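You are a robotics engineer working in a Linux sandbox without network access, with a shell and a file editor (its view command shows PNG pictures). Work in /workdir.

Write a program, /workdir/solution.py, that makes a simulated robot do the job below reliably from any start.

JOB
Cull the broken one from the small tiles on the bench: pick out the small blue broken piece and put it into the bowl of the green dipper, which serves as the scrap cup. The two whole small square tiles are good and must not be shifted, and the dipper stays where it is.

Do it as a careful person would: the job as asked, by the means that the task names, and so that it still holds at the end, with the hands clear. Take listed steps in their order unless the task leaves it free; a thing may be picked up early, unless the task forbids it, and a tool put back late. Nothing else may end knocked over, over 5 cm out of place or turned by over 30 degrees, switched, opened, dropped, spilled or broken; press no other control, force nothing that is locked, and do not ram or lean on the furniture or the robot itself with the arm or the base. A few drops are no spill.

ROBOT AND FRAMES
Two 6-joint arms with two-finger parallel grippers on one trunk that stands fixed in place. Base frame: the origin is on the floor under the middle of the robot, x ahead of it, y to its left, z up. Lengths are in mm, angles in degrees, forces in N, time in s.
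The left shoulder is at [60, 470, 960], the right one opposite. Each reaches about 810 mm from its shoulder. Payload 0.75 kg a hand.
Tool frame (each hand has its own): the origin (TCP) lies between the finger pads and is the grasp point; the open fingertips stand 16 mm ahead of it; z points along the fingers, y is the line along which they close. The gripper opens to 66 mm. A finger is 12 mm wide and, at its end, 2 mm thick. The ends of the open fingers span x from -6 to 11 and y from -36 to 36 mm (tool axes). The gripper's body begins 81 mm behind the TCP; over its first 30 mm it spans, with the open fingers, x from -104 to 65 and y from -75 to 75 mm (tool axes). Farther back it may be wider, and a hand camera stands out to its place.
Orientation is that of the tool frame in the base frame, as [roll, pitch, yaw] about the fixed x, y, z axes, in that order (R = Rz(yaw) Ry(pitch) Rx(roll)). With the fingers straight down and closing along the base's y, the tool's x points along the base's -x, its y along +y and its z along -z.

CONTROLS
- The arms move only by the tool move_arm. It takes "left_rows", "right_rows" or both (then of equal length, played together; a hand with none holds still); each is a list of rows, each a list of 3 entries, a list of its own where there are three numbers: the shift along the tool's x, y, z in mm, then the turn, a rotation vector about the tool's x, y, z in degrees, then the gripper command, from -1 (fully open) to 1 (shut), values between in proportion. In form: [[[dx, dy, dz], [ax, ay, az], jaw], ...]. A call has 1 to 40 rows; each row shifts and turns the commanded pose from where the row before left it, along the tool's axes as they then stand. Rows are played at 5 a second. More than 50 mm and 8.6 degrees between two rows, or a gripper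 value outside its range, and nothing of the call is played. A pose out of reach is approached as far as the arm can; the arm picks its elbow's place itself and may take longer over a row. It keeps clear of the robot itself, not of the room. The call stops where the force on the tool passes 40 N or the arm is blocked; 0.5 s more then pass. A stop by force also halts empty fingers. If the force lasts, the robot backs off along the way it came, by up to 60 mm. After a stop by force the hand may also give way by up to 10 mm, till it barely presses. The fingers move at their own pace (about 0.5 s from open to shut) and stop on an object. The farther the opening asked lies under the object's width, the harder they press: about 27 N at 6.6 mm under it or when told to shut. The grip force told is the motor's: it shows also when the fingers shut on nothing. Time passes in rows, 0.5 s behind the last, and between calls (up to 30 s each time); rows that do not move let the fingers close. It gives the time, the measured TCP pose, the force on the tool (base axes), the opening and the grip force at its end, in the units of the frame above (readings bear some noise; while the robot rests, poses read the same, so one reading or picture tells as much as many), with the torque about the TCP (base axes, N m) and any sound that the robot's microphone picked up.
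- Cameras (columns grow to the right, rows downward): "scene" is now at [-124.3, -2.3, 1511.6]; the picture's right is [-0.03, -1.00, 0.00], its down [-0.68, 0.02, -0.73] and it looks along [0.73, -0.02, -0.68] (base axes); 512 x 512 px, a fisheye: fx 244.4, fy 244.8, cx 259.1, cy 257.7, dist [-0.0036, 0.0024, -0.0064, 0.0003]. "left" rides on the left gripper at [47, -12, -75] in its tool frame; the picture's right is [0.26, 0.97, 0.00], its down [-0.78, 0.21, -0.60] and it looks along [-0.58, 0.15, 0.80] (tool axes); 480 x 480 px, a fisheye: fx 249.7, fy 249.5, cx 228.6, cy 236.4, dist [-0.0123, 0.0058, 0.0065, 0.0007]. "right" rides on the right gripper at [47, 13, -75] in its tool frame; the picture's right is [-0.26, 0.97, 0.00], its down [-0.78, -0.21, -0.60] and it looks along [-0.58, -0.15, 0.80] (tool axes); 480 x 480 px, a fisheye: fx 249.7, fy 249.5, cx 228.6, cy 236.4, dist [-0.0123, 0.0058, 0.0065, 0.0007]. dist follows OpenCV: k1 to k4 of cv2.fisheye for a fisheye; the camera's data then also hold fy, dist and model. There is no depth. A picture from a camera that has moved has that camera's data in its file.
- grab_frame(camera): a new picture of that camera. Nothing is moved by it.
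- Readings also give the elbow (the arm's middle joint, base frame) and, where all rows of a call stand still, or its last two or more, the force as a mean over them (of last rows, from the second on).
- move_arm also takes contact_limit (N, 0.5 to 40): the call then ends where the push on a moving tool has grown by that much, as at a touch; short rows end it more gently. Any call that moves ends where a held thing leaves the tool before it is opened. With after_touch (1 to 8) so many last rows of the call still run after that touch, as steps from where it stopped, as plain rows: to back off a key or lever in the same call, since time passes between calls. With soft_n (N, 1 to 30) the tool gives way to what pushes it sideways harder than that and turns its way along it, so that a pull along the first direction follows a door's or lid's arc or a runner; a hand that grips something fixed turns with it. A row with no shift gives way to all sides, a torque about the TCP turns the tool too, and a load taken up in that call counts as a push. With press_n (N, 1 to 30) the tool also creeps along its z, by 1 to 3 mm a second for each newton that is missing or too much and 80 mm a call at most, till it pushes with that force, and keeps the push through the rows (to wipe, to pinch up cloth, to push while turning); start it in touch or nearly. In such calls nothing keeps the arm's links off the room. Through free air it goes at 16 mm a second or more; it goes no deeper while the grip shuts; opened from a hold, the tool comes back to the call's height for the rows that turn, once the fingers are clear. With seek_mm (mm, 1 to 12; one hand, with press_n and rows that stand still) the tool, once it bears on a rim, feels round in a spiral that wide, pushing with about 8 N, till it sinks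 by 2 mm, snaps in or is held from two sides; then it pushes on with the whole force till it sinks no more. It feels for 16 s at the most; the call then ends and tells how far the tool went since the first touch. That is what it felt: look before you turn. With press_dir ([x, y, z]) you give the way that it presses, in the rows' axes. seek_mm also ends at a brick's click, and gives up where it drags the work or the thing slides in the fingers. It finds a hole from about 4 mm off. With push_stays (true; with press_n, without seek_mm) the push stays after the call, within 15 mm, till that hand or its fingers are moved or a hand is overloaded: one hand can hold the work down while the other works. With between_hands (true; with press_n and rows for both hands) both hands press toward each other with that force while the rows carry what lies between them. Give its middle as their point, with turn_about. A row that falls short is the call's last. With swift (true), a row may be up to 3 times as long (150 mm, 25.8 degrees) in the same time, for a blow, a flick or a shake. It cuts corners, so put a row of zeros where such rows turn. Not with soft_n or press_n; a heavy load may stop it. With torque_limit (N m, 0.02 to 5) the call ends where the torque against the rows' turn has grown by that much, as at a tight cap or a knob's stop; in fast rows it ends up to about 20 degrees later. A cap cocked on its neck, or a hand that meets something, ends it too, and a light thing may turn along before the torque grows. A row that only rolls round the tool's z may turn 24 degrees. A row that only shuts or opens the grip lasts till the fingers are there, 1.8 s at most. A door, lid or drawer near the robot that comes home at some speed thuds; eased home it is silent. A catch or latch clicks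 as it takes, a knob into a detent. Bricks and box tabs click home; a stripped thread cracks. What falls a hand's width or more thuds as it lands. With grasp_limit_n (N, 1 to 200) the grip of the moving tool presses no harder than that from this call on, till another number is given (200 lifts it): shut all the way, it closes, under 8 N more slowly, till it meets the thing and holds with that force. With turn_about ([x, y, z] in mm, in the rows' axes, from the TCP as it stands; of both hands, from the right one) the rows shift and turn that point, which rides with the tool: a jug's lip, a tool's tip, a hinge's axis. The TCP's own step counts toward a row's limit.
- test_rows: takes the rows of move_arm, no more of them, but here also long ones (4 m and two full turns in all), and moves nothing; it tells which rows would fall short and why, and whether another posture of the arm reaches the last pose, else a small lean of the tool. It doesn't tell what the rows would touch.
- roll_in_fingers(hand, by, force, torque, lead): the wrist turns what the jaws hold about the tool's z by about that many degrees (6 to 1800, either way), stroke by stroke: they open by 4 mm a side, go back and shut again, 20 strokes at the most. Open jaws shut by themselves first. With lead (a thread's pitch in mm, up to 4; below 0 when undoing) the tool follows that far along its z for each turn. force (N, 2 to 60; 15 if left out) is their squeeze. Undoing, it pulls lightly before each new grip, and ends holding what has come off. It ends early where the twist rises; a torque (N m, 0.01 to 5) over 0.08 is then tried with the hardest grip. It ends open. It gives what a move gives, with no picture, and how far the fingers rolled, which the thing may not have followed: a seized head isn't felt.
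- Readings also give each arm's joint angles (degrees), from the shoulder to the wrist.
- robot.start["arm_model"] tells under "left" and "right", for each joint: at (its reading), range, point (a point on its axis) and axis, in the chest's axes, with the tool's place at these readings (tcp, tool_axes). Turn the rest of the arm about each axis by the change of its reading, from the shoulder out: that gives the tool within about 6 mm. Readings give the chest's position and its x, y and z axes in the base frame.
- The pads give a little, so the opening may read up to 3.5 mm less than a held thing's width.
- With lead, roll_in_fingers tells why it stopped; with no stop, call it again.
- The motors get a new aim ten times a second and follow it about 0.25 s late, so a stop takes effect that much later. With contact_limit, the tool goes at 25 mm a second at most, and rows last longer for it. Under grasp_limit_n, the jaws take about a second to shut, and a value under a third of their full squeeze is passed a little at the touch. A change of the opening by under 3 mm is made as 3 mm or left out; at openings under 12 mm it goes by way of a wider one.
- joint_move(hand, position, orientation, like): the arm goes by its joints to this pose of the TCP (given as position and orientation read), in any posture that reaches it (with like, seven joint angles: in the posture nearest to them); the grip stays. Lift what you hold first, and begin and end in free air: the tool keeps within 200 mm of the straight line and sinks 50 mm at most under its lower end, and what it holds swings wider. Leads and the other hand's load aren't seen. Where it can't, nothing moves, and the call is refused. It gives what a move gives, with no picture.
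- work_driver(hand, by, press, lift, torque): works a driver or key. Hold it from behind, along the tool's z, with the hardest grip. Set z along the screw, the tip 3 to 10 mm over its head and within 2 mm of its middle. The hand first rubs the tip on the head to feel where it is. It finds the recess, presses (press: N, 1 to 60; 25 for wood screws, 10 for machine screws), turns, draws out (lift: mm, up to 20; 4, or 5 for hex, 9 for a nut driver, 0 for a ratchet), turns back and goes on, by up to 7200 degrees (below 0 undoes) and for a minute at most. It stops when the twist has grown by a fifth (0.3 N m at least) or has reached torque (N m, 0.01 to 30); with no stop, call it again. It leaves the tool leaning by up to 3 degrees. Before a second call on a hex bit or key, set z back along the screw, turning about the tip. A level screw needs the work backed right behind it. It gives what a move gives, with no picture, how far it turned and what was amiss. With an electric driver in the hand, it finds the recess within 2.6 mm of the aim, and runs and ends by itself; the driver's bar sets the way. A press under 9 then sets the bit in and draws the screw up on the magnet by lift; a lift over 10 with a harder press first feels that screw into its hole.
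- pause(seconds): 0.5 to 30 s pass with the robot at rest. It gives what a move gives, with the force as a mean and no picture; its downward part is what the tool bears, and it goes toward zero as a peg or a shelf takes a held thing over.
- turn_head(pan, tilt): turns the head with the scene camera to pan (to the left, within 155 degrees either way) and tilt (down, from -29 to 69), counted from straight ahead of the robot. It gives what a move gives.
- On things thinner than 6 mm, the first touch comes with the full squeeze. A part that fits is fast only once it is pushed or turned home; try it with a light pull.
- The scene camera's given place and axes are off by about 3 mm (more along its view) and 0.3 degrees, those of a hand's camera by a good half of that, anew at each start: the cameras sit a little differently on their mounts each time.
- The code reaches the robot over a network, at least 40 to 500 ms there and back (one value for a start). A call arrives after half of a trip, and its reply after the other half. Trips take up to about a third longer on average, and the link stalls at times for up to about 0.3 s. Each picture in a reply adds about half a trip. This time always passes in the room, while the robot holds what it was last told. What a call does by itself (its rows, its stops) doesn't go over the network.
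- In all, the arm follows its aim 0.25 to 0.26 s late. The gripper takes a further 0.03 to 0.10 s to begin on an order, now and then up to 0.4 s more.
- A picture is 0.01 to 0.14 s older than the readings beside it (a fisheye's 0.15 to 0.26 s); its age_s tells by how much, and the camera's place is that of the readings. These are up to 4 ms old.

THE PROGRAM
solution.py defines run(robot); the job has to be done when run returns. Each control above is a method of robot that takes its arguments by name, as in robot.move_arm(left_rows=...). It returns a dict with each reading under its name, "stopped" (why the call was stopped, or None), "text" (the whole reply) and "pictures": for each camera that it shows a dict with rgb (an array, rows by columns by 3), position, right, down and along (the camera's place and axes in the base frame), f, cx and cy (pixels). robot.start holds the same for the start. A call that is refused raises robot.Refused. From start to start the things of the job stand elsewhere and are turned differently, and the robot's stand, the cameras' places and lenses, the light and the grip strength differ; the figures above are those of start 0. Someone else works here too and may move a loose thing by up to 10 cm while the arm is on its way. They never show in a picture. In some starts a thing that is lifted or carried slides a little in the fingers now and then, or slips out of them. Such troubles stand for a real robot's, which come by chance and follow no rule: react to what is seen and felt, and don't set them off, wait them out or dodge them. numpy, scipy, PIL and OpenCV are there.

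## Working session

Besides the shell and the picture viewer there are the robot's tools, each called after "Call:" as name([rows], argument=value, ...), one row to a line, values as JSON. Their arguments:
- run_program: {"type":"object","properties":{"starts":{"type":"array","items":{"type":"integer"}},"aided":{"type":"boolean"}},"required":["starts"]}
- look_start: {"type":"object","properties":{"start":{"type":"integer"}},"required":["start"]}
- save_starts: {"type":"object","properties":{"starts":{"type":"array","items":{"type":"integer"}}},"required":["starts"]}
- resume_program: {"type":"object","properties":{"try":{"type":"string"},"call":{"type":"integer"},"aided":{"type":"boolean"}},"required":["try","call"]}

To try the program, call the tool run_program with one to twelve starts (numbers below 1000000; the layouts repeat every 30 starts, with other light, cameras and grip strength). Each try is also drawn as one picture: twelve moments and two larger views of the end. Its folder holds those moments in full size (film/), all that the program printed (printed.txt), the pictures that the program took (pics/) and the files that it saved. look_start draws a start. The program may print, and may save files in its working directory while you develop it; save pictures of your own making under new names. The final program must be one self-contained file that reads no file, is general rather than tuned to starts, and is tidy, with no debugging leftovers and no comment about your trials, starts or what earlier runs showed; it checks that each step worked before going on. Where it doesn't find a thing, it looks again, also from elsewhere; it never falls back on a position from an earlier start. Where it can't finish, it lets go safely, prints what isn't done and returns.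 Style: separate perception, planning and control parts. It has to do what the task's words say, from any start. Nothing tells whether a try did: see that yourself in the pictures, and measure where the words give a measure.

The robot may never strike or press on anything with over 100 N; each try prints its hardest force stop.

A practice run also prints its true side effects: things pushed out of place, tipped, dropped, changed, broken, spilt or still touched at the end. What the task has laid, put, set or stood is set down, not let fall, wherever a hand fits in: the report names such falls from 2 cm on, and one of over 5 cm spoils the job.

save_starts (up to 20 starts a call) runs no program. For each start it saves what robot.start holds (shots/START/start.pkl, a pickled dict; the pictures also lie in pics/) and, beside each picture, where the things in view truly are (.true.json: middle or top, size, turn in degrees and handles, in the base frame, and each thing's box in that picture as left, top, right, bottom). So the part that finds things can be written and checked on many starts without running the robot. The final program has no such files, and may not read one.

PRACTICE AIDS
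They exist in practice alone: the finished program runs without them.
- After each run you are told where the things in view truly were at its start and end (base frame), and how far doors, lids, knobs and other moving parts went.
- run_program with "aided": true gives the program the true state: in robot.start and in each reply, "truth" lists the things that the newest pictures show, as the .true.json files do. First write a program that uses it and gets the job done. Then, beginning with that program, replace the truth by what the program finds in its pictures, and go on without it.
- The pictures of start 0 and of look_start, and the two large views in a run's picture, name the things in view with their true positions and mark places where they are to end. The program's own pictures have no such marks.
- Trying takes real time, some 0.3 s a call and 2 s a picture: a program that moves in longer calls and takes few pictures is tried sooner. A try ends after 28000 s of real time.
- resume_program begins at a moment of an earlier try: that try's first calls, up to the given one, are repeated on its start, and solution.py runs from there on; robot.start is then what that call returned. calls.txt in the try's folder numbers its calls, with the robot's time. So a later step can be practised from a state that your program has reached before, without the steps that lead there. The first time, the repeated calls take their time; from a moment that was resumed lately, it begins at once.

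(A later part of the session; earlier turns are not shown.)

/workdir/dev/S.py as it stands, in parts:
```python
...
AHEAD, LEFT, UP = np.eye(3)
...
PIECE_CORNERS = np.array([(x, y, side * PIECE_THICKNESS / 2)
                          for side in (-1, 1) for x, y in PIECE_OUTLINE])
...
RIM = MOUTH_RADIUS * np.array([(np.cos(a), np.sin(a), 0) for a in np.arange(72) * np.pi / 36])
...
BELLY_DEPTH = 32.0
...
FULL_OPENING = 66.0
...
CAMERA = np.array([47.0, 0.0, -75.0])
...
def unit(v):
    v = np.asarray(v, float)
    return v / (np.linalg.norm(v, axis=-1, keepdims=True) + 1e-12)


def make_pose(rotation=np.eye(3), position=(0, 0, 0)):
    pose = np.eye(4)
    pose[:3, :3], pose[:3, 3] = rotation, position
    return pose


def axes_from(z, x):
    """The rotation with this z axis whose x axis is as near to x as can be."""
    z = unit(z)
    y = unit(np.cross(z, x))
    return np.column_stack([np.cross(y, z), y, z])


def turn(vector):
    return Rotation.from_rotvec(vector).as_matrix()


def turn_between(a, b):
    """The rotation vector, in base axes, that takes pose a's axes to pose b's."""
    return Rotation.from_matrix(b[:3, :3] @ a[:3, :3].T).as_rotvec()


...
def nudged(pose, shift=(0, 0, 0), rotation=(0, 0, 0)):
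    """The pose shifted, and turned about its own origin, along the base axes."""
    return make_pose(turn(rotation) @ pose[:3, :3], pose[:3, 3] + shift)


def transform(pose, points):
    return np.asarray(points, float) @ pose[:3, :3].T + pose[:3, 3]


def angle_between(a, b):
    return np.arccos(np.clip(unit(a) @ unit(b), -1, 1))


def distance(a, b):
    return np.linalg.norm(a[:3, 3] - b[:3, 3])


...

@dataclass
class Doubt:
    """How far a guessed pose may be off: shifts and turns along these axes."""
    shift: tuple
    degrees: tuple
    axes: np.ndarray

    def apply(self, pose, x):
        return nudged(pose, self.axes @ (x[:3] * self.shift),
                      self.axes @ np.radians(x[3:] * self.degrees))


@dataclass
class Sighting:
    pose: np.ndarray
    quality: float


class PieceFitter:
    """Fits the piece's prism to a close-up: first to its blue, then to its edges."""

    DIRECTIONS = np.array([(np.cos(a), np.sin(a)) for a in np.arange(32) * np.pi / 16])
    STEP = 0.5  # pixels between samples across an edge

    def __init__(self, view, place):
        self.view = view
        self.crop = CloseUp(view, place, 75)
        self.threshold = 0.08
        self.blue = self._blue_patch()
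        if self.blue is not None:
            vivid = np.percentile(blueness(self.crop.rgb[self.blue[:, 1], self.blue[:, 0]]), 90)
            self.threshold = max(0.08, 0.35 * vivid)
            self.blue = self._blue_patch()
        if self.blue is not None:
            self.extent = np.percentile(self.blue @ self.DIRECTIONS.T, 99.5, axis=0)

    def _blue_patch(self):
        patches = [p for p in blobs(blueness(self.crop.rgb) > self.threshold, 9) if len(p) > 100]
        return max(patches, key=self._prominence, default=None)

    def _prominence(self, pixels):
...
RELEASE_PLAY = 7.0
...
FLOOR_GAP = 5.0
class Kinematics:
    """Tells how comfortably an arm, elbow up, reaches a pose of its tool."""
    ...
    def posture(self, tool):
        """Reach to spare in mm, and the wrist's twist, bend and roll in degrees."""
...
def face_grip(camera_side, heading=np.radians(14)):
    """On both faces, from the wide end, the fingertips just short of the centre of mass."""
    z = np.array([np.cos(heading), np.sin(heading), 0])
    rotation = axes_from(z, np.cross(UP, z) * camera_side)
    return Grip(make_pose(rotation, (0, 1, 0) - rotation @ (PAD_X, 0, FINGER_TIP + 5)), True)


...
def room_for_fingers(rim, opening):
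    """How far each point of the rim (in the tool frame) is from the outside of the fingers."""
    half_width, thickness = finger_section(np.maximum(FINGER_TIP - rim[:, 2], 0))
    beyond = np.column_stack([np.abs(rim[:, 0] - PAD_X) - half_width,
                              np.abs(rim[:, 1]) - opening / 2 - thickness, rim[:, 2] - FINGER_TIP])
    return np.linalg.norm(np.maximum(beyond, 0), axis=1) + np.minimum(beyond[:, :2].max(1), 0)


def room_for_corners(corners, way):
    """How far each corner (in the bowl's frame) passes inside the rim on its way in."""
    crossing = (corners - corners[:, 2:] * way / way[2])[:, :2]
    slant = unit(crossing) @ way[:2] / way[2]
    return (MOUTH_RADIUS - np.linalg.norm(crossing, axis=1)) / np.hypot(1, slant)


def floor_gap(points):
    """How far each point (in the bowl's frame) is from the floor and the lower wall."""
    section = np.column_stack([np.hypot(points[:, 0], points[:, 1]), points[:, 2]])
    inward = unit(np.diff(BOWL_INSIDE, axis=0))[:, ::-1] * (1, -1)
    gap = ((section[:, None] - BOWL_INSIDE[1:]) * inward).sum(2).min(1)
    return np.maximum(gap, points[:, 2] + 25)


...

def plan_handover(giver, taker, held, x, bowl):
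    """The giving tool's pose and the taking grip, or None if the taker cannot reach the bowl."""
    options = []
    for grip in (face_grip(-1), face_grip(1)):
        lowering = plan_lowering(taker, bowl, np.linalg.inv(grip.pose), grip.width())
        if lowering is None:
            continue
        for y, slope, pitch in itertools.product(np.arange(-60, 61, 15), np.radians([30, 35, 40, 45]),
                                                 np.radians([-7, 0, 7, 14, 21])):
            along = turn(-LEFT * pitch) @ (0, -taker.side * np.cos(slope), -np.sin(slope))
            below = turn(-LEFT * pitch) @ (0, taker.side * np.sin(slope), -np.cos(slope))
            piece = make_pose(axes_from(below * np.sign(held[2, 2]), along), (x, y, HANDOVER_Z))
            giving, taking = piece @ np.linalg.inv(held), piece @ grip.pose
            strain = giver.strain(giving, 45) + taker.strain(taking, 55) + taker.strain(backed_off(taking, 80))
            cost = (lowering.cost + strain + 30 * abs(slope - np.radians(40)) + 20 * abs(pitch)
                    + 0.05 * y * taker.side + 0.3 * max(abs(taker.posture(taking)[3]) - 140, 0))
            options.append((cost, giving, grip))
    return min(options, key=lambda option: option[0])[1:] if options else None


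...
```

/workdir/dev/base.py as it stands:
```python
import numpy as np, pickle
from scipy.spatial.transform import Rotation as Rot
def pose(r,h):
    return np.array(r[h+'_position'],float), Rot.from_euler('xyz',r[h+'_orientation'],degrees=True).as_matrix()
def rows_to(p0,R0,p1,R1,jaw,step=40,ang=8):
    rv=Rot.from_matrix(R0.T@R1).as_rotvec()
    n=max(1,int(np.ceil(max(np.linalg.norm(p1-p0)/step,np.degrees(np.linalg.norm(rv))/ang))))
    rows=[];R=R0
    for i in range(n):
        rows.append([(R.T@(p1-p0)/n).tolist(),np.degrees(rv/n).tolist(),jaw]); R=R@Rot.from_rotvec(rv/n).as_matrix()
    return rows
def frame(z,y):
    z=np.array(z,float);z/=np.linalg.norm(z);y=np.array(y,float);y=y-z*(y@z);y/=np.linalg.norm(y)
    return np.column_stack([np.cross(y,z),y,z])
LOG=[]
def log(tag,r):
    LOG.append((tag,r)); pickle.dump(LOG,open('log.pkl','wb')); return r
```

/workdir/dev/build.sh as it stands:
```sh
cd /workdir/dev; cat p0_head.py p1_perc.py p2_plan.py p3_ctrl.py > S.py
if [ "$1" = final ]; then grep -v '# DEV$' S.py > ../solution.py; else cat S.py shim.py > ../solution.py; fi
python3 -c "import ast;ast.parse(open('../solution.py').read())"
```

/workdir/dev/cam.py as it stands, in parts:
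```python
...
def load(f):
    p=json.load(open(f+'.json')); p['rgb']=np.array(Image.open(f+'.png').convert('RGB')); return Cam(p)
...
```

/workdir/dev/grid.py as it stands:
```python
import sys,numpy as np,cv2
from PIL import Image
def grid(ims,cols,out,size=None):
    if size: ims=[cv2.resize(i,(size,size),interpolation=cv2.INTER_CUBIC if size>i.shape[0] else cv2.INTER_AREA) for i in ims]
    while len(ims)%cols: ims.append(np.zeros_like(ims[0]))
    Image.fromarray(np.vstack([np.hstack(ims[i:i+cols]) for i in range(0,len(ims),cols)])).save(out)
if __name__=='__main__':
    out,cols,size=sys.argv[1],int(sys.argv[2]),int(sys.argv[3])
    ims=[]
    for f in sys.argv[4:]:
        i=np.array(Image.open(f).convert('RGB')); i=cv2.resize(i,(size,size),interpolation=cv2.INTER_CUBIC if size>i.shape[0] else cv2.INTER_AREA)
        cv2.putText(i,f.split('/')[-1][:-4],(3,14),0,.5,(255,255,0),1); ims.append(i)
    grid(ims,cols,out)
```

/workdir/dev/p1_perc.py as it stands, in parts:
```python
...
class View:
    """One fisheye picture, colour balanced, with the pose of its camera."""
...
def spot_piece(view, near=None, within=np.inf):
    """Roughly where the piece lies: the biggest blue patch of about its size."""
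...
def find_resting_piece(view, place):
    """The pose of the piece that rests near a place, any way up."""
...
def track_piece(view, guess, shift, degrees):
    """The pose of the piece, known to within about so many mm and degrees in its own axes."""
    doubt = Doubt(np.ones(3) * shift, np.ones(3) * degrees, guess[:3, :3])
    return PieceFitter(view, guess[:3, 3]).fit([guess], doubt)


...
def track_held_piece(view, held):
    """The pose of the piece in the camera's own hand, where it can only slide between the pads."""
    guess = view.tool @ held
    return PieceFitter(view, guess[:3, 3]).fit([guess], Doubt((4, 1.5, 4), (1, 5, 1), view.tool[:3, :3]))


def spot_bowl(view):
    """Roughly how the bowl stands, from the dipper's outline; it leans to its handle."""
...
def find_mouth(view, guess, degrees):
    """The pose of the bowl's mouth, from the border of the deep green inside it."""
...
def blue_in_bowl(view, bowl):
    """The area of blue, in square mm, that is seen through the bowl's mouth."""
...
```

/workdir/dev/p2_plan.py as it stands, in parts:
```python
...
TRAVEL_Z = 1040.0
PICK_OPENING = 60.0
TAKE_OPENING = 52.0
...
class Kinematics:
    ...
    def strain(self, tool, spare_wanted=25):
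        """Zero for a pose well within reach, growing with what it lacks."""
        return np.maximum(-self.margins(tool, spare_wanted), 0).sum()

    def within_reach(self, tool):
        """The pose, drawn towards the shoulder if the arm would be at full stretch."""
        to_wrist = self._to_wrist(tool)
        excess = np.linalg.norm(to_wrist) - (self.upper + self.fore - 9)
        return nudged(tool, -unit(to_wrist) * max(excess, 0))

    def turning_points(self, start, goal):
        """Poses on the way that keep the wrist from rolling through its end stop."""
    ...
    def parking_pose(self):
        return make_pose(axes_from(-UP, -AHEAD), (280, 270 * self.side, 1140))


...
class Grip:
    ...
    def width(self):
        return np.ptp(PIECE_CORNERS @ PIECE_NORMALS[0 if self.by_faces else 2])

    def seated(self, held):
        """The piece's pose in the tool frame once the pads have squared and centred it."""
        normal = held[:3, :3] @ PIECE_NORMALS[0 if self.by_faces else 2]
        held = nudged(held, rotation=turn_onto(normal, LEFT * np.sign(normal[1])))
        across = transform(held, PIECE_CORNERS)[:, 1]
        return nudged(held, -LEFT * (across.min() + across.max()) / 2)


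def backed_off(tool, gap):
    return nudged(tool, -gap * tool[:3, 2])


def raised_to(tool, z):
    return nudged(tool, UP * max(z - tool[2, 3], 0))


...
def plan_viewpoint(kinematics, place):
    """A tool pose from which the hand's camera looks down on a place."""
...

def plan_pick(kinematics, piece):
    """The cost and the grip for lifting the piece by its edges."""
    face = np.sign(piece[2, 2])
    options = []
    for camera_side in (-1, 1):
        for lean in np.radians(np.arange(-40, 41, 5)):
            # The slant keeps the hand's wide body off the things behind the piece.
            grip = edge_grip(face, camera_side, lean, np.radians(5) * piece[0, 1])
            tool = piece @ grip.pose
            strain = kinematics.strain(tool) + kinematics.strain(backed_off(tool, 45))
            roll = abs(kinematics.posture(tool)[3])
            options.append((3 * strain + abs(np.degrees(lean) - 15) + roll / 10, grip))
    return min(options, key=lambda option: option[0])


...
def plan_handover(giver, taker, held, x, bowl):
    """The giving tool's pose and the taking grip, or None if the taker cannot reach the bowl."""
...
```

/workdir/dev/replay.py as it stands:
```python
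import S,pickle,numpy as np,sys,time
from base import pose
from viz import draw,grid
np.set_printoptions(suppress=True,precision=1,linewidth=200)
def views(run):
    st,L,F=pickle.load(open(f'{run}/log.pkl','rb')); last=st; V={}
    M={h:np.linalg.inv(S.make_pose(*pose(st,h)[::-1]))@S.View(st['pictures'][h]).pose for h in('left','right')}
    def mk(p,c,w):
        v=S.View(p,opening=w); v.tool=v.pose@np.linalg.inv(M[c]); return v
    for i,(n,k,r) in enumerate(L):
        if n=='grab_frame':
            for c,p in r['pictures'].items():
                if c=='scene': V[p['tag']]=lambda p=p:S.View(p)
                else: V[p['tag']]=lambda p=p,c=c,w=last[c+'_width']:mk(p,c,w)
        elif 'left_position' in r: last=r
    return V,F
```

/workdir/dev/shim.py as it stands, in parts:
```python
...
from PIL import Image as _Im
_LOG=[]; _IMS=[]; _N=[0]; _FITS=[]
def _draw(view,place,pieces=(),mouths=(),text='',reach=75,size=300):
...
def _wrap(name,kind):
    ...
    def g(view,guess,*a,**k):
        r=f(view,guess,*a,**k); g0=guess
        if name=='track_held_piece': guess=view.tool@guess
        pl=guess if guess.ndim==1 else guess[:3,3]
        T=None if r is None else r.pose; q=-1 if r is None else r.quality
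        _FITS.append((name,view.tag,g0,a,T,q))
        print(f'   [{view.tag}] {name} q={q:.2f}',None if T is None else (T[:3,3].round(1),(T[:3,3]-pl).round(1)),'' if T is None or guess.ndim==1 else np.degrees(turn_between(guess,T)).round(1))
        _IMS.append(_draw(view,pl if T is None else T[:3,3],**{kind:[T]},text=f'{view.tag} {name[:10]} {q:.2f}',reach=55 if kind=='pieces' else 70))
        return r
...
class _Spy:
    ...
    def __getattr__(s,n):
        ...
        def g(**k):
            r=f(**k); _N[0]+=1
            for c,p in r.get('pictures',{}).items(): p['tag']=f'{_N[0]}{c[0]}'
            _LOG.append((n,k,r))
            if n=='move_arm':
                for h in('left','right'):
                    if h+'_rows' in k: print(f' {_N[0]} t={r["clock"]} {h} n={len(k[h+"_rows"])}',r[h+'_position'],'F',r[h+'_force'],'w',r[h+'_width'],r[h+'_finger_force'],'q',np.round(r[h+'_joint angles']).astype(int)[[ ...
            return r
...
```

```bash
cd /workdir/dev; cat viz.py; cat t8.py; cat > t13.py <<'E'
from replay import *
ims=[]
for run in sys.argv[1:]:
    V,F=views('../runs/'+run)
    for name,tag,guess,a,T,q in F:
        if name!='find_mouth': continue
        v=V[tag](); b=S.spot_bowl(v)
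        print(run,tag,T[:3,3],np.degrees(T[:3,2]),None if b is None else (b[:3,3]-T[:3,3],np.degrees(b[:3,2])),v.origin)
        if len(ims)<12: ims.append(np.clip(v.rgb,0,255).astype(np.uint8)[::1,::1])
import cv2
ims=[cv2.resize(i,(320,320)) for i in ims]
grid(ims,6,'../v.png')
E
python3 t13.py 007_start0 007_start20
```

```text
import numpy as np,cv2,json
from PIL import Image
from grid import grid
def loadpic(f):
    p=json.load(open(f+'.json')); p['rgb']=np.array(Image.open(f+'.png').convert('RGB')); return p
def draw(S,view,place,pieces=(),mouths=(),text='',reach=75,size=300,gamma=1):
    c=S.CloseUp(view,np.array(place,float),reach); im=(255*np.clip(c.rgb/255,0,1)**gamma).astype(np.uint8); k=size/im.shape[0]
    im=cv2.resize(im,(size,size),interpolation=cv2.INTER_CUBIC)
    P=lambda X:(((c.project(X)+.5)*k-.5)*16).astype(np.int32)
    for T,col in zip(pieces,[(255,0,0),(255,255,0)]):
        if T is None: continue
        q=P(S.transform(T,S.PIECE_CORNERS))
        cv2.polylines(im,[q[:4],q[4:]]+[q[[i,i+4]] for i in range(4)],True,col,1,cv2.LINE_AA,4)
    a=np.linspace(0,6.283,60)
    for T,col in zip(mouths,[(255,0,255),(255,255,0)]):
        if T is None: continue
        cv2.polylines(im,[P(S.transform(T,np.c_[np.cos(a),np.sin(a),0*a]*S.MOUTH_RADIUS)),P(S.transform(T,[[0,0,0],[0,0,-63]]))],True,col,1,cv2.LINE_AA,4)
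    cv2.putText(im,text,(3,14),0,.45,(0,0,0),3);cv2.putText(im,text,(3,14),0,.45,(255,255,0),1)
    return im
import S,pickle,numpy as np,json,glob,time
np.set_printoptions(suppress=True,precision=2,linewidth=200)
st=pickle.load(open('../shots/0/start.pkl','rb'))
K={h:S.Kinematics(st['arm_model'][h],st['chest position']) for h in('left','right')}
po=lambda h,T:np.array(K[h].posture(T)).round()
for s in range(30):
    th={t['name']:t for f in glob.glob(f'../shots/{s}/pics/*.true.json') for t in json.load(open(f))['things']}
    d=th['green dipper'];yaw=np.radians(d['yaw']);t=np.radians(d['tilt']);h=np.array([np.cos(yaw),np.sin(yaw),0]); n=h*np.sin(t)+[0,0,np.cos(t)]
    C=np.array(d['centre'])-49.5*(h*np.cos(t)-[0,0,np.sin(t)])+33*n; B=S.make_pose(S.axes_from(n,S.AHEAD),C)
    print(s,end=' ')
    for cs,hd in((-1,14),(1,14),(-1,0)):
        t0=time.time();l=S.plan_lowering(K['left'],B,np.linalg.inv(S.face_grip(cs,np.radians(hd)).pose),18); T=l.tool
        print('| %4.1f %4.1f lean %2.0f roll %4.0f view %2.0f t%.1f'%(l.depth,l.room,np.degrees(np.arccos(-T[2,2])),po('left',T)[3],np.degrees(S.angle_between(S.transform(T,S.CAMERA)-C,n)),time.time()-t0),end=' ')
    print()
007_start0 73l [562.4  56.7 919.8] [  0.8 -23.2  52.4] None [ 543.1   64.3 1108.2]
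007_start0 78l [561.4  59.1 918.2] [ -0.8 -23.7  52.2] (array([ 4.1, 17.7,  0.3]), array([ 11.7, -13.3,  54.5])) [ 534.9  120.6 1069.2]
007_start0 82l [560.7  57.3 917.9] [ -1.2 -24.2  51.9] (array([ 8.2, 20.6,  0.5]), array([ 10. , -14.6,  54.5])) [ 545.9  115.8 1042. ]
007_start0 86l [560.   56.1 918. ] [ -1.1 -23.8  52.1] (array([ 8.3, 18.5,  0.4]), array([  8.2, -15.7,  54.5])) [ 554.1  106.6 1018.5]
007_start0 90l [568.3  51.  919.3] [ -1.2 -23.5  52.3] (array([ 7. , 23. , -0.9]), array([  9.3, -15. ,  54.5])) [559.4 102.5 999.3]
007_start0 92l [565.7  54.8 921.1] [ -3.3 -23.   52.4] (array([ 9.9,  0.4, -2.6]), array([ -1.4, -17.7,  54.5])) [556.7  99.9 998. ]
007_start0 95l [580.4  56.3 921.2] [ 11.3 -26.8  49.4] (array([-6.5,  1.9, -2.7]), array([ -5.7, -16.8,  54.5])) [ 531.   119.6 1054. ]
007_start20 42l [478.9  52.5 917.1] [  9.4 -15.2  54.4] None [ 468.6  115.2 1078. ]
007_start20 45l [478.1  54.5 919.7] [ 10.2 -16.   54.1] None [ 468.5  108.9 1058.4]
007_start20 49l [478.4  56.  920.7] [ 10.9 -16.2  53.9] (array([-14.8,  13.5,  -2.3]), array([ 10. , -14.6,  54.5])) [ 474.2  108.  1039.9]
007_start20 53l [479.4  56.8 919.7] [ 11.5 -15.5  53.9] (array([-12. ,  13.7,  -1.3]), array([ 11.2, -13.7,  54.5])) [ 482.3  102.7 1014.8]
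007_start20 56l [479.6  57.8 920.8] [ 12.4 -14.9  53.9] (array([-8.3, 15.2, -2.3]), array([ 10.8, -14. ,  54.5])) [487.5 101.2 998. ]
007_start20 58l [475.3  50.6 913.4] [  6.7 -16.   54.6] None [488.4 100.3 994.2]
007_start20 61l [480.   54.2 920.3] [ 10.7 -15.9  54. ] (array([-2.9, -6. , -1.9]), array([  4.8, -17. ,  54.5])) [ 469.9  116.6 1059.8]
```

View /workdir/v.png

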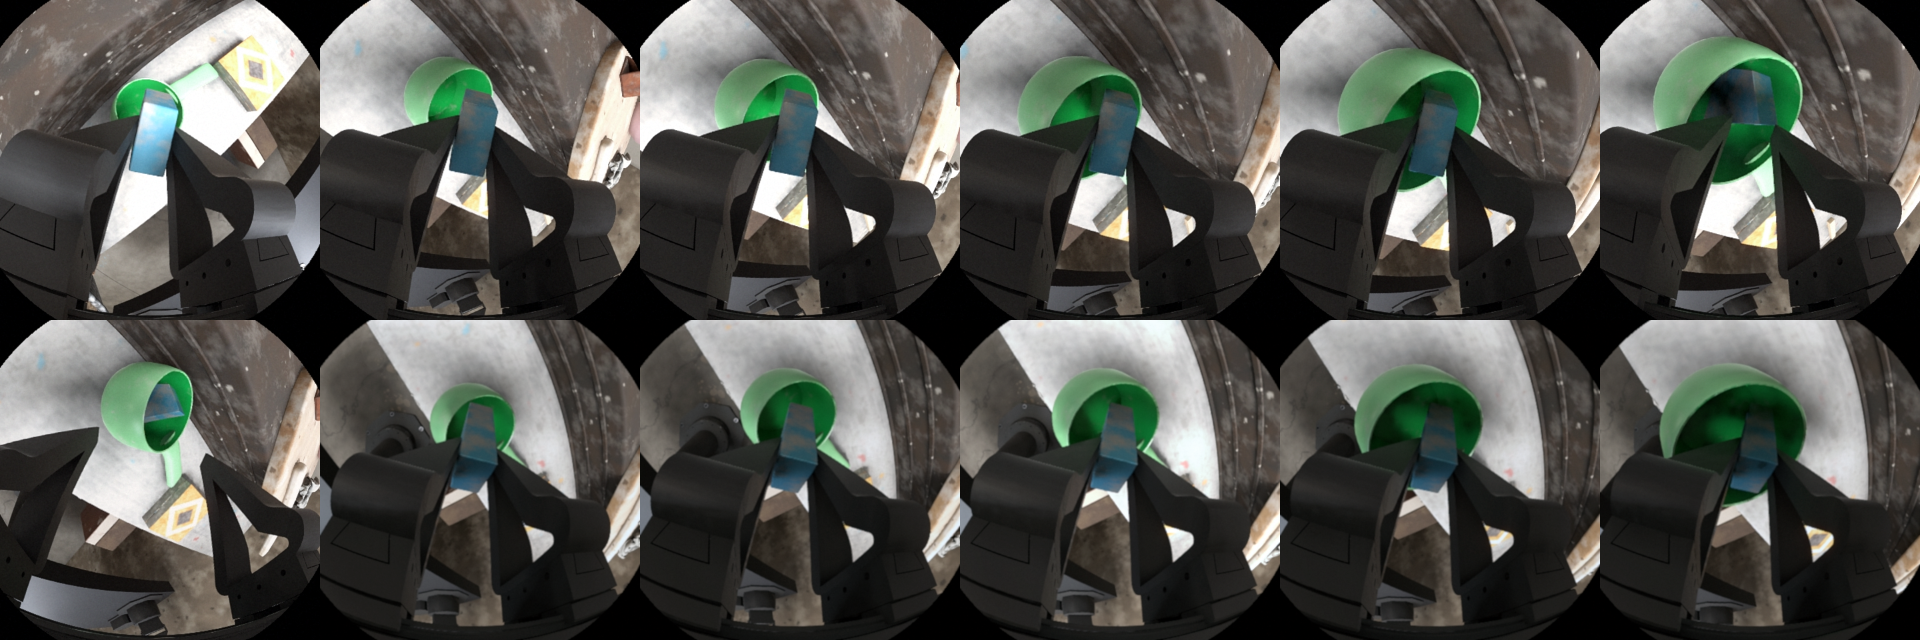

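```bash
cd /workdir/dev; cp p2_plan.py old_p2.py; cp p3_ctrl.py old_p3.py
python3 - <<'E'
s=open('p2_plan.py').read()
a=s.index('@dataclass\nclass Lowering'); b=s.index('def plan_handover')
new='''@dataclass
class Lowering:
    """Where the tool lets go, the straight way there, and the piece's depth in the bowl."""
    tool: np.ndarray
    way: np.ndarray
    depth: float
    cost: float = 0.0
    parameters: np.ndarray = None

    def short_of(self, gap):
        return nudged(self.tool, -gap * self.way)


def plan_lowering(kinematics, bowl, held, width, earlier=None, rotation=None):
    """A deep and roomy place in the bowl, or None.

    With an earlier plan, the new one keeps near it; with a rotation too, the tool
    keeps these axes and the earlier way.
    """
    corners = transform(held, PIECE_CORNERS)
    to_bowl, outward = np.linalg.inv(bowl), kinematics.outward(bowl[:3, 3])
    sideways = unit(np.cross(UP, bowl[:3, 2]))
    belly = transform(bowl, -BELLY_DEPTH * UP)
    free = rotation is None

    # x: the piece's place in the bowl, the room left, the tool's lean and roll, the way's lean.
    def lowering(x):
        if free:
            axes = axes_from(np.array([x[4], x[5], -60]), -outward) @ turn(UP * x[6] / 60)
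            way = axes @ unit([x[7], x[8], 60])
        else:
            axes, way = rotation, earlier.way
        tool = make_pose(axes, transform(bowl, x[:3]) - axes @ held[:3, 3])
        return Lowering(tool, way, -bowl[2, :3] @ x[:3])

    def margins(x):
        plan, room = lowering(x), x[3]
        inside = to_bowl @ plan.tool
        placed = transform(inside, corners)
        rim = transform(np.linalg.inv(inside), RIM)
        passing = np.vstack([rim + gap * plan.way @ plan.tool[:3, :3] for gap in (0, 25)])
        values = [room_for_fingers(passing, width + RELEASE_PLAY) - room,
                  room_for_corners(placed, plan.way @ bowl[:3, :3]) - room,
                  floor_gap(placed) - FLOOR_GAP]
        if free:
            values += [kinematics.margins(plan.short_of(gap), 22) for gap in (0, 80)]
        return np.concatenate(values)

    def cost(x):
        # The round-bottomed dipper rolls if the piece comes to lie to one side of its handle.
        aside = (transform(bowl, x[:3]) - belly) @ sideways
        value = bowl[2, :3] @ x[:3] - 8 * x[3] + 0.32 * x[3] ** 2 + 0.08 * aside ** 2
        if free:
            value += ((x[4:6] - 12 * outward[:2]) ** 2).sum() / 250 + x[6] ** 2 / 6000 + x[7:] @ x[7:] / 100
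            # The camera has to see into the mouth all the way.
            camera = transform(to_bowl @ lowering(x).tool, CAMERA)
            value += 60 * max(angle_between(camera, UP) - 0.7, 0) ** 2
        return value

    starts = [np.r_[0, 0, -20, 2, 25 * outward[:2], roll, 0, 0] for roll in (-150, -80, 0, 80, 150)]
    bounds = [(-20, 20), (-20, 20), (-45, 10), (1, 13), (-90, 90), (-90, 90), (-180, 180), (-25, 25), (-25, 25)]
    if not free:
        starts, bounds = [(0, 0, -10, 2), (0, 0, -25, 2)], bounds[:4]
    elif earlier is not None:
        starts = [earlier.parameters, np.r_[0, 0, -20, 2, earlier.parameters[4:7], 0, 0]]
        bounds[6] = earlier.parameters[6] + np.array([-30, 30])
    found = [minimize(cost, x, method="SLSQP", bounds=bounds, constraints={"type": "ineq", "fun": margins},
                      options={"maxiter": 50, "ftol": 0.01, "eps": 0.02}).x for x in starts]
    x = min(found, key=lambda x: cost(x) - 20 * min(margins(x).min(), 0))
    return replace(lowering(x), cost=cost(x), parameters=x) if margins(x).min() > -2 else None


'''
open('p2_plan.py','w').write(s[:a]+new+s[b:])
E
cat > t8.py <<'E'
import S,pickle,numpy as np,json,glob,time
np.set_printoptions(suppress=True,precision=2,linewidth=200)
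st=pickle.load(open('../shots/0/start.pkl','rb'))
K={h:S.Kinematics(st['arm_model'][h],st['chest position']) for h in('left','right')}
po=lambda h,T:np.array(K[h].posture(T)).round()
def bowl(s):
    th={t['name']:t for f in glob.glob(f'../shots/{s}/pics/*.true.json') for t in json.load(open(f))['things']}
    d=th['green dipper'];yaw=np.radians(d['yaw']);t=np.radians(d['tilt']);h=np.array([np.cos(yaw),np.sin(yaw),0]); n=h*np.sin(t)+[0,0,np.cos(t)]
    C=np.array(d['centre'])-49.5*(h*np.cos(t)-[0,0,np.sin(t)])+33*n; return S.make_pose(S.axes_from(n,S.AHEAD),C),th
if __name__=='__main__':
  for s in range(30):
    B,th=bowl(s); C=B[:3,3]; n=B[:3,2]; side=S.unit(np.cross(S.UP,n))
    print(s,C[:2].round(),th['green dipper']['yaw'],end=' ')
    for h,cs in(('left',-1),('left',1),('right',-1)):
        H=np.linalg.inv(S.face_grip(cs).pose);l=S.plan_lowering(K[h],B,H,18)
        if l is None: print('| none',end=' '); continue
        T=l.tool; P=T@H
        print('| c%4.0f d%4.1f r%4.1f lean %2.0f roll %4.0f view %2.0f side %3.0f tip %3.0f'%(l.cost,l.depth,l.parameters[3],np.degrees(np.arccos(-T[2,2])),po(h,T)[3],np.degrees(S.angle_between(S.transform(T,S.CAMERA)-C,n)),(P[:3,3]-C)@side,(S.transform(P,[34.7,-17.6,0])-C)@side),end=' ')
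    print()
E
sh build.sh; python3 t8.py
```

```text
0 [555.  51.] -95.0 | c -46 d 4.0 r 8.9 lean 26 roll  -70 view 45 side   3 tip  -5 | c -52 d16.7 r 7.5 lean 23 roll -160 view  9 side   4 tip   2 | c -46 d11.3 r10.9 lean 43 roll   -0 view 56 side   2 tip  -3 
1 [511. 103.] -113.0 | c -71 d25.0 r10.3 lean 13 roll  -14 view 47 side   3 tip -15 | c -70 d26.7 r 9.9 lean 11 roll  -71 view 31 side   6 tip  26 | c -44 d11.0 r10.9 lean 46 roll   -1 view 56 side   1 tip  -1 
2 [542.  69.] 81.0 | c -71 d24.4 r10.7 lean 22 roll    3 view 42 side  -3 tip  12 | c -72 d25.7 r 9.9 lean 23 roll    5 view 42 side  -3 tip -30 | c  12 d-12.4 r 2.6 lean 44 roll   89 view 61 side   2 tip  10 
3 [539.  38.] 34.0 | c -55 d18.4 r 9.0 lean 26 roll    3 view 60 side  -3 tip   6 | c -57 d19.0 r 8.5 lean 22 roll  150 view  4 side  -5 tip   1 | c   6 d-1.4 r 5.3 lean 36 roll    0 view 81 side  -1 tip   1 
4 [431.  61.] 68.0 | c -75 d26.5 r12.0 lean 16 roll    3 view 33 side  -2 tip  21 | c -76 d27.4 r11.3 lean 11 roll    4 view 32 side  -1 tip -25 | c -36 d 0.2 r 7.0 lean 24 roll  -94 view 48 side  -1 tip -29 
5 [487.  42.] 172.0 | c -73 d26.3 r11.0 lean 22 roll   66 view 39 side   0 tip -23 | c -74 d26.4 r11.0 lean 23 roll   17 view 30 side   0 tip  24 | c -65 d21.7 r10.6 lean 35 roll   10 view 43 side  -3 tip  11 
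6 [493.  76.] -107.0 | c -69 d23.9 r10.0 lean 16 roll  -20 view 50 side   3 tip -13 | c -66 d24.2 r 9.3 lean 14 roll  -96 view 29 side   5 tip  21 | c -59 d17.3 r10.7 lean 38 roll   -1 view 50 side   1 tip  -4 
7 [477.  31.] -125.0 | c -67 d23.2 r 9.9 lean 18 roll   -5 view 51 side   4 tip -12 | c -65 d22.6 r 9.5 lean 14 roll  -73 view 31 side   6 tip  26 | c -73 d24.2 r11.8 lean 26 roll   -1 view 38 side   0 tip  -2 
8 [465.  54.] -62.0 | c -61 d17.4 r 8.8 lean  8 roll   85 view 40 side   0 tip  27 | c -60 d17.2 r 8.8 lean  8 roll  -89 view 36 side  -1 tip  25 | c -61 d18.7 r10.3 lean 29 roll   -0 view 51 side   3 tip  -9 
9 [478.  70.] 63.0 | c -75 d26.2 r12.0 lean 15 roll    4 view 37 side  -3 tip  18 | c -75 d27.0 r10.5 lean 14 roll    6 view 37 side  -1 tip -28 | c -17 d-12.4 r 6.3 lean 32 roll   89 view 55 side  -0 tip  20 
10 [497.  84.] -52.0 | c -59 d16.4 r 8.6 lean  9 roll   79 view 41 side   0 tip  27 | c -59 d15.5 r 8.8 lean  8 roll  -89 view 37 side  -1 tip  24 | c -41 d 0.0 r10.2 lean 40 roll  -77 view 42 side   1 tip  18 
11 [486.  -8.] 95.0 | c -73 d24.7 r11.1 lean 24 roll    3 view 39 side  -2 tip  10 | c -73 d25.9 r10.1 lean 25 roll    5 view 40 side  -2 tip -20 | c -50 d 8.5 r 8.4 lean 24 roll  -77 view 43 side  -3 tip -29 
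12 [513.  59.] 116.0 | c -75 d26.0 r11.7 lean 19 roll    3 view 30 side  -0 tip   9 | c -76 d26.6 r11.5 lean 17 roll    2 view 32 side  -0 tip -11 | c -31 d-4.2 r 7.9 lean 39 roll  -89 view 48 side   1 tip -29 
13 [526.  34.] -136.0 | c -63 d20.8 r10.1 lean 24 roll   -4 view 53 side   5 tip  -8 | c -62 d21.0 r 9.8 lean 21 roll -145 view  5 side   5 tip  -5 | c -65 d20.4 r10.9 lean 36 roll   -1 view 47 side  -0 tip   1 
14 [496.  38.] -45.0 | c -50 d 5.8 r 9.2 lean 16 roll  -93 view 40 side   1 tip -25 | c -54 d22.2 r 6.1 lean 18 roll  158 view  7 side  -0 tip  -3 | c -53 d14.6 r10.0 lean 31 roll   -2 view 58 side   2 tip  -6 
15 [474.  10.] 76.0 | c -73 d25.1 r11.1 lean 21 roll    3 view 40 side  -2 tip  14 | c -74 d26.9 r10.0 lean 20 roll    7 view 39 side  -2 tip -26 | c -46 d 7.3 r 7.5 lean 22 roll   78 view 45 side  -3 tip  16 
16 [552. 107.] -100.0 | c -61 d17.4 r 9.9 lean 21 roll  -47 view 49 side   3 tip  -9 | c -61 d20.0 r 9.8 lean 21 roll  139 view 16 side   3 tip -10 | c -27 d-2.5 r10.4 lean 52 roll   98 view 43 side  -2 tip -11 
17 [529.  73.] 105.0 | c -75 d25.7 r12.1 lean 19 roll    3 view 33 side  -2 tip  11 | c -76 d27.1 r10.9 lean 17 roll    2 view 34 side  -1 tip -18 | c -11 d-11.8 r 6.3 lean 42 roll   85 view 55 side   4 tip   2 
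18 [497.  23.] 110.0 | c -75 d25.5 r12.3 lean 20 roll    2 view 33 side  -1 tip   8 | c -76 d27.0 r11.0 lean 19 roll    2 view 34 side  -1 tip -13 | c -44 d 3.0 r 9.0 lean 30 roll  -89 view 43 side  -3 tip -31 
19 [454. 113.] -65.0 | c -73 d25.8 r10.6 lean  5 roll  -55 view 42 side   1 tip -20 | c -72 d26.9 r10.2 lean  2 roll  -87 view 31 side  -1 tip  23 | c -47 d11.0 r11.1 lean 40 roll    1 view 58 side   2 tip  -5 
20 [479.  58.] -74.0 | c -61 d17.6 r 8.9 lean 10 roll   91 view 40 side   2 tip  29 | c -61 d17.7 r 8.8 lean 10 roll  -90 view 36 side   2 tip  29 | c -60 d17.8 r10.6 lean 32 roll   -0 view 51 side   3 tip  -8 
21 [424. -28.] 84.0 | c -74 d25.5 r12.0 lean 20 roll    4 view 35 side  -2 tip  12 | c -75 d27.6 r10.3 lean 18 roll    4 view 36 side  -2 tip -21 | c -65 d22.0 r 9.4 lean 10 roll  -83 view 40 side  -4 tip -29 
22 [494.  53.] -44.0 | c -52 d11.1 r 8.0 lean 13 roll   78 view 43 side  -1 tip  25 | c -56 d21.0 r 7.1 lean 16 roll  159 view  6 side   1 tip  -2 | c -48 d12.6 r 9.9 lean 34 roll   -1 view 60 side   1 tip  -5 
23 [533. 112.] -4.0 | c -60 d17.3 r 8.8 lean 11 roll  -90 view 40 side  -3 tip -30 | c -60 d19.8 r 8.4 lean 13 roll  150 view  4 side  -1 tip  -1 | c  32 d-12.7 r 1.3 lean 52 roll  -89 view 63 side  -5 tip  -0 
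24 [510.  52.] 59.0 | c -70 d24.0 r10.5 lean 19 roll    3 view 46 side  -4 tip  12 | c -69 d23.4 r10.0 lean 21 roll    9 view 45 side  -3 tip -33 | c -13 d-12.4 r 5.6 lean 34 roll   89 view 56 side  -0 tip  20 
25 [555.  14.] -177.0 | c -66 d22.6 r 9.9 lean 33 roll   -0 view 44 side   3 tip -10 | c -65 d21.4 r10.0 lean 34 roll   -0 view 44 side   3 tip  29 | c -61 d19.5 r10.2 lean 38 roll    2 view 46 side  -3 tip   7 
26 [483. 137.] -90.0 | c -74 d26.3 r10.8 lean  6 roll  -25 view 42 side   2 tip -20 | c -74 d27.2 r10.4 lean  5 roll  -73 view 31 side   1 tip  24 | c -36 d 0.3 r10.6 lean 47 roll   97 view 42 side  -0 tip  -7 
27 [503.   4.] -79.0 | c -43 d 3.5 r 7.8 lean 24 roll  -80 view 46 side   3 tip -13 | c -47 d16.9 r 6.1 lean 22 roll -160 view 13 side   3 tip   3 | c -68 d22.9 r10.2 lean 27 roll   -4 view 46 side   3 tip -11 
28 [578.  56.] -132.0 | c -55 d15.7 r10.0 lean 30 roll   -1 view 57 side   3 tip  -7 | c -56 d15.8 r 9.5 lean 27 roll -148 view  4 side   4 tip  -3 | c -40 d 9.4 r10.9 lean 48 roll   -1 view 56 side   0 tip   0 
29 [442.  70.] 54.0 | c -76 d26.8 r12.0 lean 14 roll    2 view 35 side  -2 tip  22 | c -76 d27.1 r11.1 lean 12 roll    6 view 34 side   0 tip -26 | c -28 d-8.6 r 7.5 lean 27 roll   86 view 51 side  -1 tip  25 
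```

```bash
cd /workdir/dev; cat > p3_ctrl.py <<'E'
# ----------------------------------------------------------------------------------
# Control
# ----------------------------------------------------------------------------------

ATTEMPTS = 10


class Setback(Exception):
    """A step did not work; the job is taken up again from how things stand."""


def require(condition, complaint):
    if not condition:
        raise Setback(complaint)


def sure(sighting, quality=0.5):
    return sighting is not None and sighting.quality >= quality


class Arm:
    """One arm: remembers what it was told, reads where it got to."""

    def __init__(self, robot, name):
        self.robot, self.name = robot, name
        self.kinematics = Kinematics(robot.start["arm_model"][name], robot.start["chest position"])
        self._read(robot.start)
        self.mount = np.linalg.inv(self.pose) @ View(robot.start["pictures"][name]).pose
        self.aim = self.pose.copy()
        self.jaw = -1.0
        self.grip = None
        self.held = None  # the piece's pose in the tool frame
        self.way_in = None  # while the hand is in among things: the direction it came in by
        self.opening_in = FULL_OPENING  # and the opening that there is room for

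    def _read(self, reply):
        angles = reply[self.name + "_orientation"]
        self.pose = make_pose(Rotation.from_euler("xyz", angles, degrees=True).as_matrix(),
                              reply[self.name + "_position"])
        self.opening = reply[self.name + "_width"]

    def _play(self, rows):
        for first in range(0, len(rows), 40):
            try:
                reply = self.robot.move_arm(**{self.name + "_rows": rows[first:first + 40]})
                self._read(reply)
                trouble = reply["stopped"]
            except self.robot.Refused as refusal:
                trouble = refusal
            if trouble:
                self.aim = self.pose.copy()
                raise Setback(f"the {self.name} arm was stopped: {trouble}")
        # Rows that the arm could not follow are lost.
        if "out of reach" in reply["text"] or distance(self.aim, self.pose) > 40:
            self.aim = self.pose.copy()

    def _still(self, count):
        return [[[0, 0, 0], [0, 0, 0], self.jaw]] * count

    def move(self, *goals, pace=30.0):
        """Go through these poses in straight lines, at most pace mm a row, and come to rest."""
        rows = []
        for goal in goals:
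            for stop in self.kinematics.turning_points(self.aim, goal) + [goal]:
                start, swing = self.aim, turn_between(self.aim, stop)
                count = max(distance(start, stop) / pace, np.degrees(np.linalg.norm(swing)) / 8)
                share = np.linspace(0, 1, int(np.ceil(1.25 * count)) + 2)[1:]
                for s in share - 0.25 * np.sin(2 * np.pi * share) / (2 * np.pi):
                    pose = self.kinematics.within_reach(nudged(start, (stop - start)[:3, 3] * s, swing * s))
                    step = np.linalg.inv(self.aim) @ pose
                    turned = Rotation.from_matrix(step[:3, :3]).as_rotvec(degrees=True)
                    rows.append([step[:3, 3].tolist(), turned.tolist(), self.jaw])
                    self.aim = pose
        self._play(rows + self._still(1))

    def creep(self, goal, pace=10.0, tolerance=1.5, tries=4):
        """Go to a nearby pose slowly, allowing for the way the soft joints trail their aim."""
        for _ in range(tries):
            if distance(self.pose, goal) < tolerance:
                break
            self.move(nudged(self.aim, (goal - self.pose)[:3, 3], turn_between(self.pose, goal)), pace=pace)

    def set_opening(self, opening):
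        self.jaw = float(np.clip(1 - 2 * opening / FULL_OPENING, -1, 1))
        self._play(self._still(3))

    def take(self, grip, piece):
        """Shut the fingers on the piece, which stands at this pose."""
        held = np.linalg.inv(self.pose) @ piece
        self.set_opening(0)
        self.grip, self.held = grip, grip.seated(held)

    def holds(self):
        return self.grip is not None and -5 < self.opening - self.grip.width() < 3

    def let_go(self):
        self.grip = self.held = None
        self.set_opening(self.opening_in)

    def look(self):
        view = View(self.robot.grab_frame(camera=self.name)["pictures"][self.name], opening=self.opening)
        self.pose = view.tool = view.pose @ np.linalg.inv(self.mount)
        return view

    def check_hold(self, view):
        """Make sure that the piece is still held, and note how far it has slid."""
        require(self.holds(), f"the piece slipped out of the {self.name} hand")
        seen = track_held_piece(view, self.held)
        if sure(seen, 0.55):
            self.held = np.linalg.inv(view.tool) @ seen.pose

    def back_out(self):
        if self.way_in is not None:
            way, self.way_in = self.way_in, None
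            self.move(nudged(self.aim, -80 * way), pace=15)

    def park(self):
        parking = self.kinematics.parking_pose()
        if distance(self.pose, parking) > 30:
            self.move(raised_to(self.aim, TRAVEL_Z), parking, pace=38)

    def withdraw(self):
        """Get clear of everything and out of the head's sight; a held piece stays over the bench."""
        if not self.holds() and self.opening < self.opening_in - 3:
            self.let_go()
        self.back_out()
        if self.holds():
            self.move(raised_to(self.aim, TRAVEL_Z + 30), pace=20)
        else:
            self.park()


class Job:
    """The steps of the job, each of which checks its own result."""

    def __init__(self, robot):
        self.robot = robot
        self.arms = [Arm(robot, "right"), Arm(robot, "left")]
        self.bowl = None
        self.rest = None  # the pose from which the piece was last lifted

    def other(self, arm):
        return self.arms[arm is self.arms[0]]

    def holder(self):
        return next((arm for arm in self.arms if arm.holds()), None)

    def overviews(self):
        """Pictures of the bench: from the head first, then from each empty hand."""
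        for pan in (0, -25, 25):
            self.robot.turn_head(pan=pan, tilt=45)
            yield View(self.robot.grab_frame(camera="scene")["pictures"]["scene"])
        for arm in self.arms:
            if self.holder() is None:
                for viewpoint in plan_overviews(arm.kinematics):
                    arm.move(viewpoint)
                    yield arm.look()
                arm.park()

    def search(self, spot, name):
        for view in self.overviews():
            found = spot(view)
            if found is not None:
                return found
        raise Setback(f"the {name} is not seen anywhere on the bench")

    def close_in(self, arm, piece, grip, opening, gaps, track, tolerance):
        """Bring the open fingers round the piece step by step, looking after each step."""
        def goal(gap):
            tool = piece @ grip.pose
            # Turning the wrist shifts the reading errors, so near the piece small turns are left out.
            if np.degrees(np.linalg.norm(turn_between(tool, arm.pose))) < (3 if gap == gaps[0] else 5):
                tool[:3, :3] = arm.pose[:3, :3]
            return backed_off(tool, gap)

        arm.set_opening(opening)
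        for gap in gaps:
            for _ in range(4):
                arm.way_in, arm.opening_in = goal(gap)[:3, 2], opening
                arm.creep(goal(gap))
                seen = track(arm.look(), piece)
                require(sure(seen), "the piece is no longer seen where it was")
                piece = seen.pose
                miss = transform(np.linalg.inv(goal(gap)), arm.pose[:3, 3])
                log('      gap', gap, 'miss', miss.round(1))  # DEV
                if (np.abs(miss) < np.add(tolerance, (gap / 12, gap / 12, gap / 4))).all():
                    break
            else:
                raise Setback(f"the {arm.name} hand could not be lined up with the piece")
        return piece

    def view_piece(self, arm, place):
        """The pose of the piece that was spotted at a place, from near by."""
        self.other(arm).park()
        for _ in range(3):
            viewpoint = plan_viewpoint(arm.kinematics, place)
            arm.move(raised_to(backed_off(viewpoint, 40), TRAVEL_Z), viewpoint)
            view = arm.look()
            seen = find_resting_piece(view, place)
            if sure(seen) and np.linalg.norm((seen.pose[:3, 3] - place)[:2]) < 45:
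                return seen.pose
            place = spot_piece(view, place, 150)
            require(place is not None, "the piece is no longer where it was spotted")
        raise Setback("the piece could not be made out from near by")

    def pick(self, place):
        arm = self.arms[0]
        piece = self.view_piece(arm, place)
        _, grip = plan_pick(arm.kinematics, piece)
        self.rest = self.close_in(arm, piece, grip, PICK_OPENING, (45, 22, 0), track_resting_piece, (3.5, 3.5, 2.5))
        arm.take(grip, self.rest)
        require(arm.holds(), "the fingers did not shut on the piece's edges")
        arm.move(nudged(arm.aim, (-10, 0, 75)), pace=25)
        arm.way_in = None
        require(arm.holds(), "the piece slipped out as it was lifted")
        return arm

    def hand_over(self, giver):
        taker = self.other(giver)
        giver.check_hold(giver.look())
        plan = plan_handover(giver.kinematics, taker.kinematics, giver.held, self.rest[0, 3] - 5, self.bowl)
        require(plan is not None, f"the {taker.name} arm cannot reach into the bowl")
        giving, grip = plan
        giver.move(raised_to(giver.aim, 965), nudged(giving, UP * 15), pace=20)
        giver.creep(giving, tolerance=6)
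        require(giver.holds(), f"the piece slipped out of the {giver.name} hand")
        piece = giver.pose @ giver.held
        above = piece[:3, 2] * np.sign(piece[2, 2])
        viewpoint = nudged(backed_off(piece @ grip.pose, 85), above * 40)
        taker.move(raised_to(backed_off(viewpoint, 60), 1140), viewpoint)
        seen = track_piece(taker.look(), piece, 15, 8)
        require(sure(seen), "the taking hand does not see the piece")
        piece = self.close_in(taker, seen.pose, grip, TAKE_OPENING, (60, 30, 0),
                              lambda view, piece: track_piece(view, piece, 5, 3), (3.5, 3, 3.5))
        taker.take(grip, piece)
        require(taker.holds(), "the taking fingers did not shut on the piece's faces")
        taker.way_in, giver.way_in, giver.opening_in = None, giver.pose[:3, 2], FULL_OPENING
        giver.let_go()
        giver.withdraw()
        return taker

    def look_at_bowl(self, arm, degrees):
        view = arm.look()
        mouth = find_mouth(view, self.bowl, degrees)
        require(sure(mouth, 0.3), "the bowl's mouth is not seen where it was")
        self.bowl = mouth.pose
        return view

    def lowering(self, arm, *earlier):
        plan = plan_lowering(arm.kinematics, self.bowl, arm.held, arm.grip.width(), *earlier)
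        require(plan is not None, "there is no way into the bowl")
        log('      plan', round(plan.depth, 1), round(plan.parameters[3], 1), np.round(arm.kinematics.posture(plan.tool)))  # DEV
        return plan

    def set_down(self, arm):
        plan = self.lowering(arm)
        arm.move(raised_to(arm.aim, 1020), raised_to(plan.short_of(100), 1020), pace=20)
        arm.check_hold(self.look_at_bowl(arm, 10))
        plan = self.lowering(arm, plan)
        arm.move(plan.short_of(90), pace=20)
        arm.way_in, arm.opening_in = plan.way, arm.grip.width() + RELEASE_PLAY
        for gap in (70, 45, 20):
            for _ in range(4):
                arm.creep(plan.short_of(gap), tries=3)
                arm.check_hold(self.look_at_bowl(arm, 3))
                plan = self.lowering(arm, plan, arm.pose[:3, :3])
                miss = arm.pose[:3, 3] - plan.short_of(gap)[:3, 3]
                log('      gap', gap, 'miss', (miss @ arm.pose[:3, :3]).round(1))  # DEV
                if np.linalg.norm(np.cross(miss, plan.way)) < 3.5:
                    break
            else:
                raise Setback("the piece could not be lined up with the bowl")
        arm.creep(plan.tool, tries=3)
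        self.look_at_bowl(arm, 3)  # DEV
        arm.let_go()
        self.look_at_bowl(arm, 3)  # DEV
        arm.back_out()
        require(self.seen_in_bowl(arm), "the piece is not seen in the bowl")

    def seen_in_bowl(self, arm):
        """Whether the hand that is over the bowl sees the piece in it."""
        arm.set_opening(FULL_OPENING)
        arm.opening_in = FULL_OPENING
        view = self.look_at_bowl(arm, 6)
        log('      blue', blue_in_bowl(view, self.bowl))  # DEV
        return blue_in_bowl(view, self.bowl) > 250

    def in_bowl_already(self):
        """Whether the piece has got into the bowl, seen from over it."""
        viewpoints = [(plan_inspection(arm.kinematics, self.bowl), arm) for arm in self.arms]
        (_, viewpoint), arm = min(viewpoints, key=lambda option: option[0][0])
        self.other(arm).park()
        arm.move(raised_to(viewpoint, TRAVEL_Z + 40), viewpoint)
        found = self.seen_in_bowl(arm)
        arm.park()
        return found

    def attempt(self):
        """Do what is left of the job."""
        for arm in sorted(self.arms, key=Arm.holds):
            arm.withdraw()
        self.bowl = self.search(spot_bowl, "dipper")
        arm = self.holder()
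        if arm is None:
            place = spot_piece(next(self.overviews()))
            if place is None or np.linalg.norm((place - self.bowl[:3, 3])[:2]) < 90:
                if self.in_bowl_already():
                    return
                place = self.search(spot_piece, "piece")
            arm = self.pick(place)
        if not arm.grip.by_faces:
            arm = self.hand_over(arm)
        self.set_down(arm)
        arm.park()

    def run(self):
        for _ in range(ATTEMPTS):
            try:
                self.attempt()
                next(self.overviews())  # DEV
                print("The broken piece lies in the dipper's bowl.")
                return
            except Setback as setback:
                print(f"Setback: {setback}.")
        print("Not done: the broken piece is not in the dipper's bowl.")


def run(robot):
    Job(robot).run()
E
python3 - <<'E'
s=open('p2_plan.py').read()
s=s.replace('''def plan_pick(''','''def plan_overviews(kinematics):
    """Tool poses from which the hand's camera sees much of the bench."""
    rotation = axes_from(0.35 * AHEAD - UP, LEFT * kinematics.side)
    return [make_pose(rotation, (420, y * kinematics.side, 1110)) for y in (140, 0)]


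def plan_inspection(kinematics, bowl):
    """The cost and the tool pose for looking into the bowl."""
    options = []
    outward = kinematics.outward(bowl[:3, 3])
    for lean, roll in itertools.product(np.radians(np.arange(0, 51, 10)), np.radians(np.arange(-135, 136, 45))):
        rotation = axes_from(outward * np.sin(lean) - UP * np.cos(lean), -outward) @ turn(UP * roll)
        tool = raised_to(backed_off(make_pose(rotation, bowl[:3, 3]), 80), 1000)
        slant = angle_between(transform(tool, CAMERA) - bowl[:3, 3], bowl[:3, 2])
        options.append((kinematics.strain(tool) + np.degrees(slant) + 3 * abs(roll), tool))
    return min(options, key=lambda option: option[0])


def plan_pick(''')
open('p2_plan.py','w').write(s)
s=open('shim.py').read()
s=s.replace("_LOG=[];","_DEV=open('dev.txt','w')\nimport builtins as _b\ndef log(*a): _b.print(*a,file=_DEV,flush=True)\ndef print(*a): _b.print(f'[{_N[0]}]',*a); log('>>>',*a)\n_LOG=[];")
s=s.replace("        print(f'   [{view.tag}]","        log(f'   [{view.tag}]").replace("in k: print(f' {_N[0]} t=","in k: log(f' {_N[0]} t=")
s=s.replace("            _LOG.append((n,k,r))\n","""            _LOG.append((n,k,r))
            for t in r.get('truth',[]) if n=='grab_frame' else []:
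                if t['name'] in('green dipper','broken tile piece'): log('        TRUE',t['name'][:6],t['centre'],t.get('yaw'),t.get('tilt'))
""")
open('shim.py','w').write(s)
E
sh build.sh; cat shim.py | head -12; cat ../runs/007_start20/calls.txt | tail -3
```

```text
# ---- development shim ----
import pickle as _pk, traceback as _tb
from PIL import Image as _Im
_DEV=open('dev.txt','w')
import builtins as _b
def log(*a): _b.print(*a,file=_DEV,flush=True)
def print(*a): _b.print(f'[{_N[0]}]',*a); log('>>>',*a)
_LOG=[]; _IMS=[]; _N=[0]; _FITS=[]
def _draw(view,place,pieces=(),mouths=(),text='',reach=75,size=300):
    c=CloseUp(view,np.array(place,float),reach); im=(255*np.clip(c.rgb/255,0,1)**.85).astype(np.uint8); k=size/im.shape[0]
61 100.7 s grab_frame
62 107.2 s move_arm
63 107.4 s grab_frame
```

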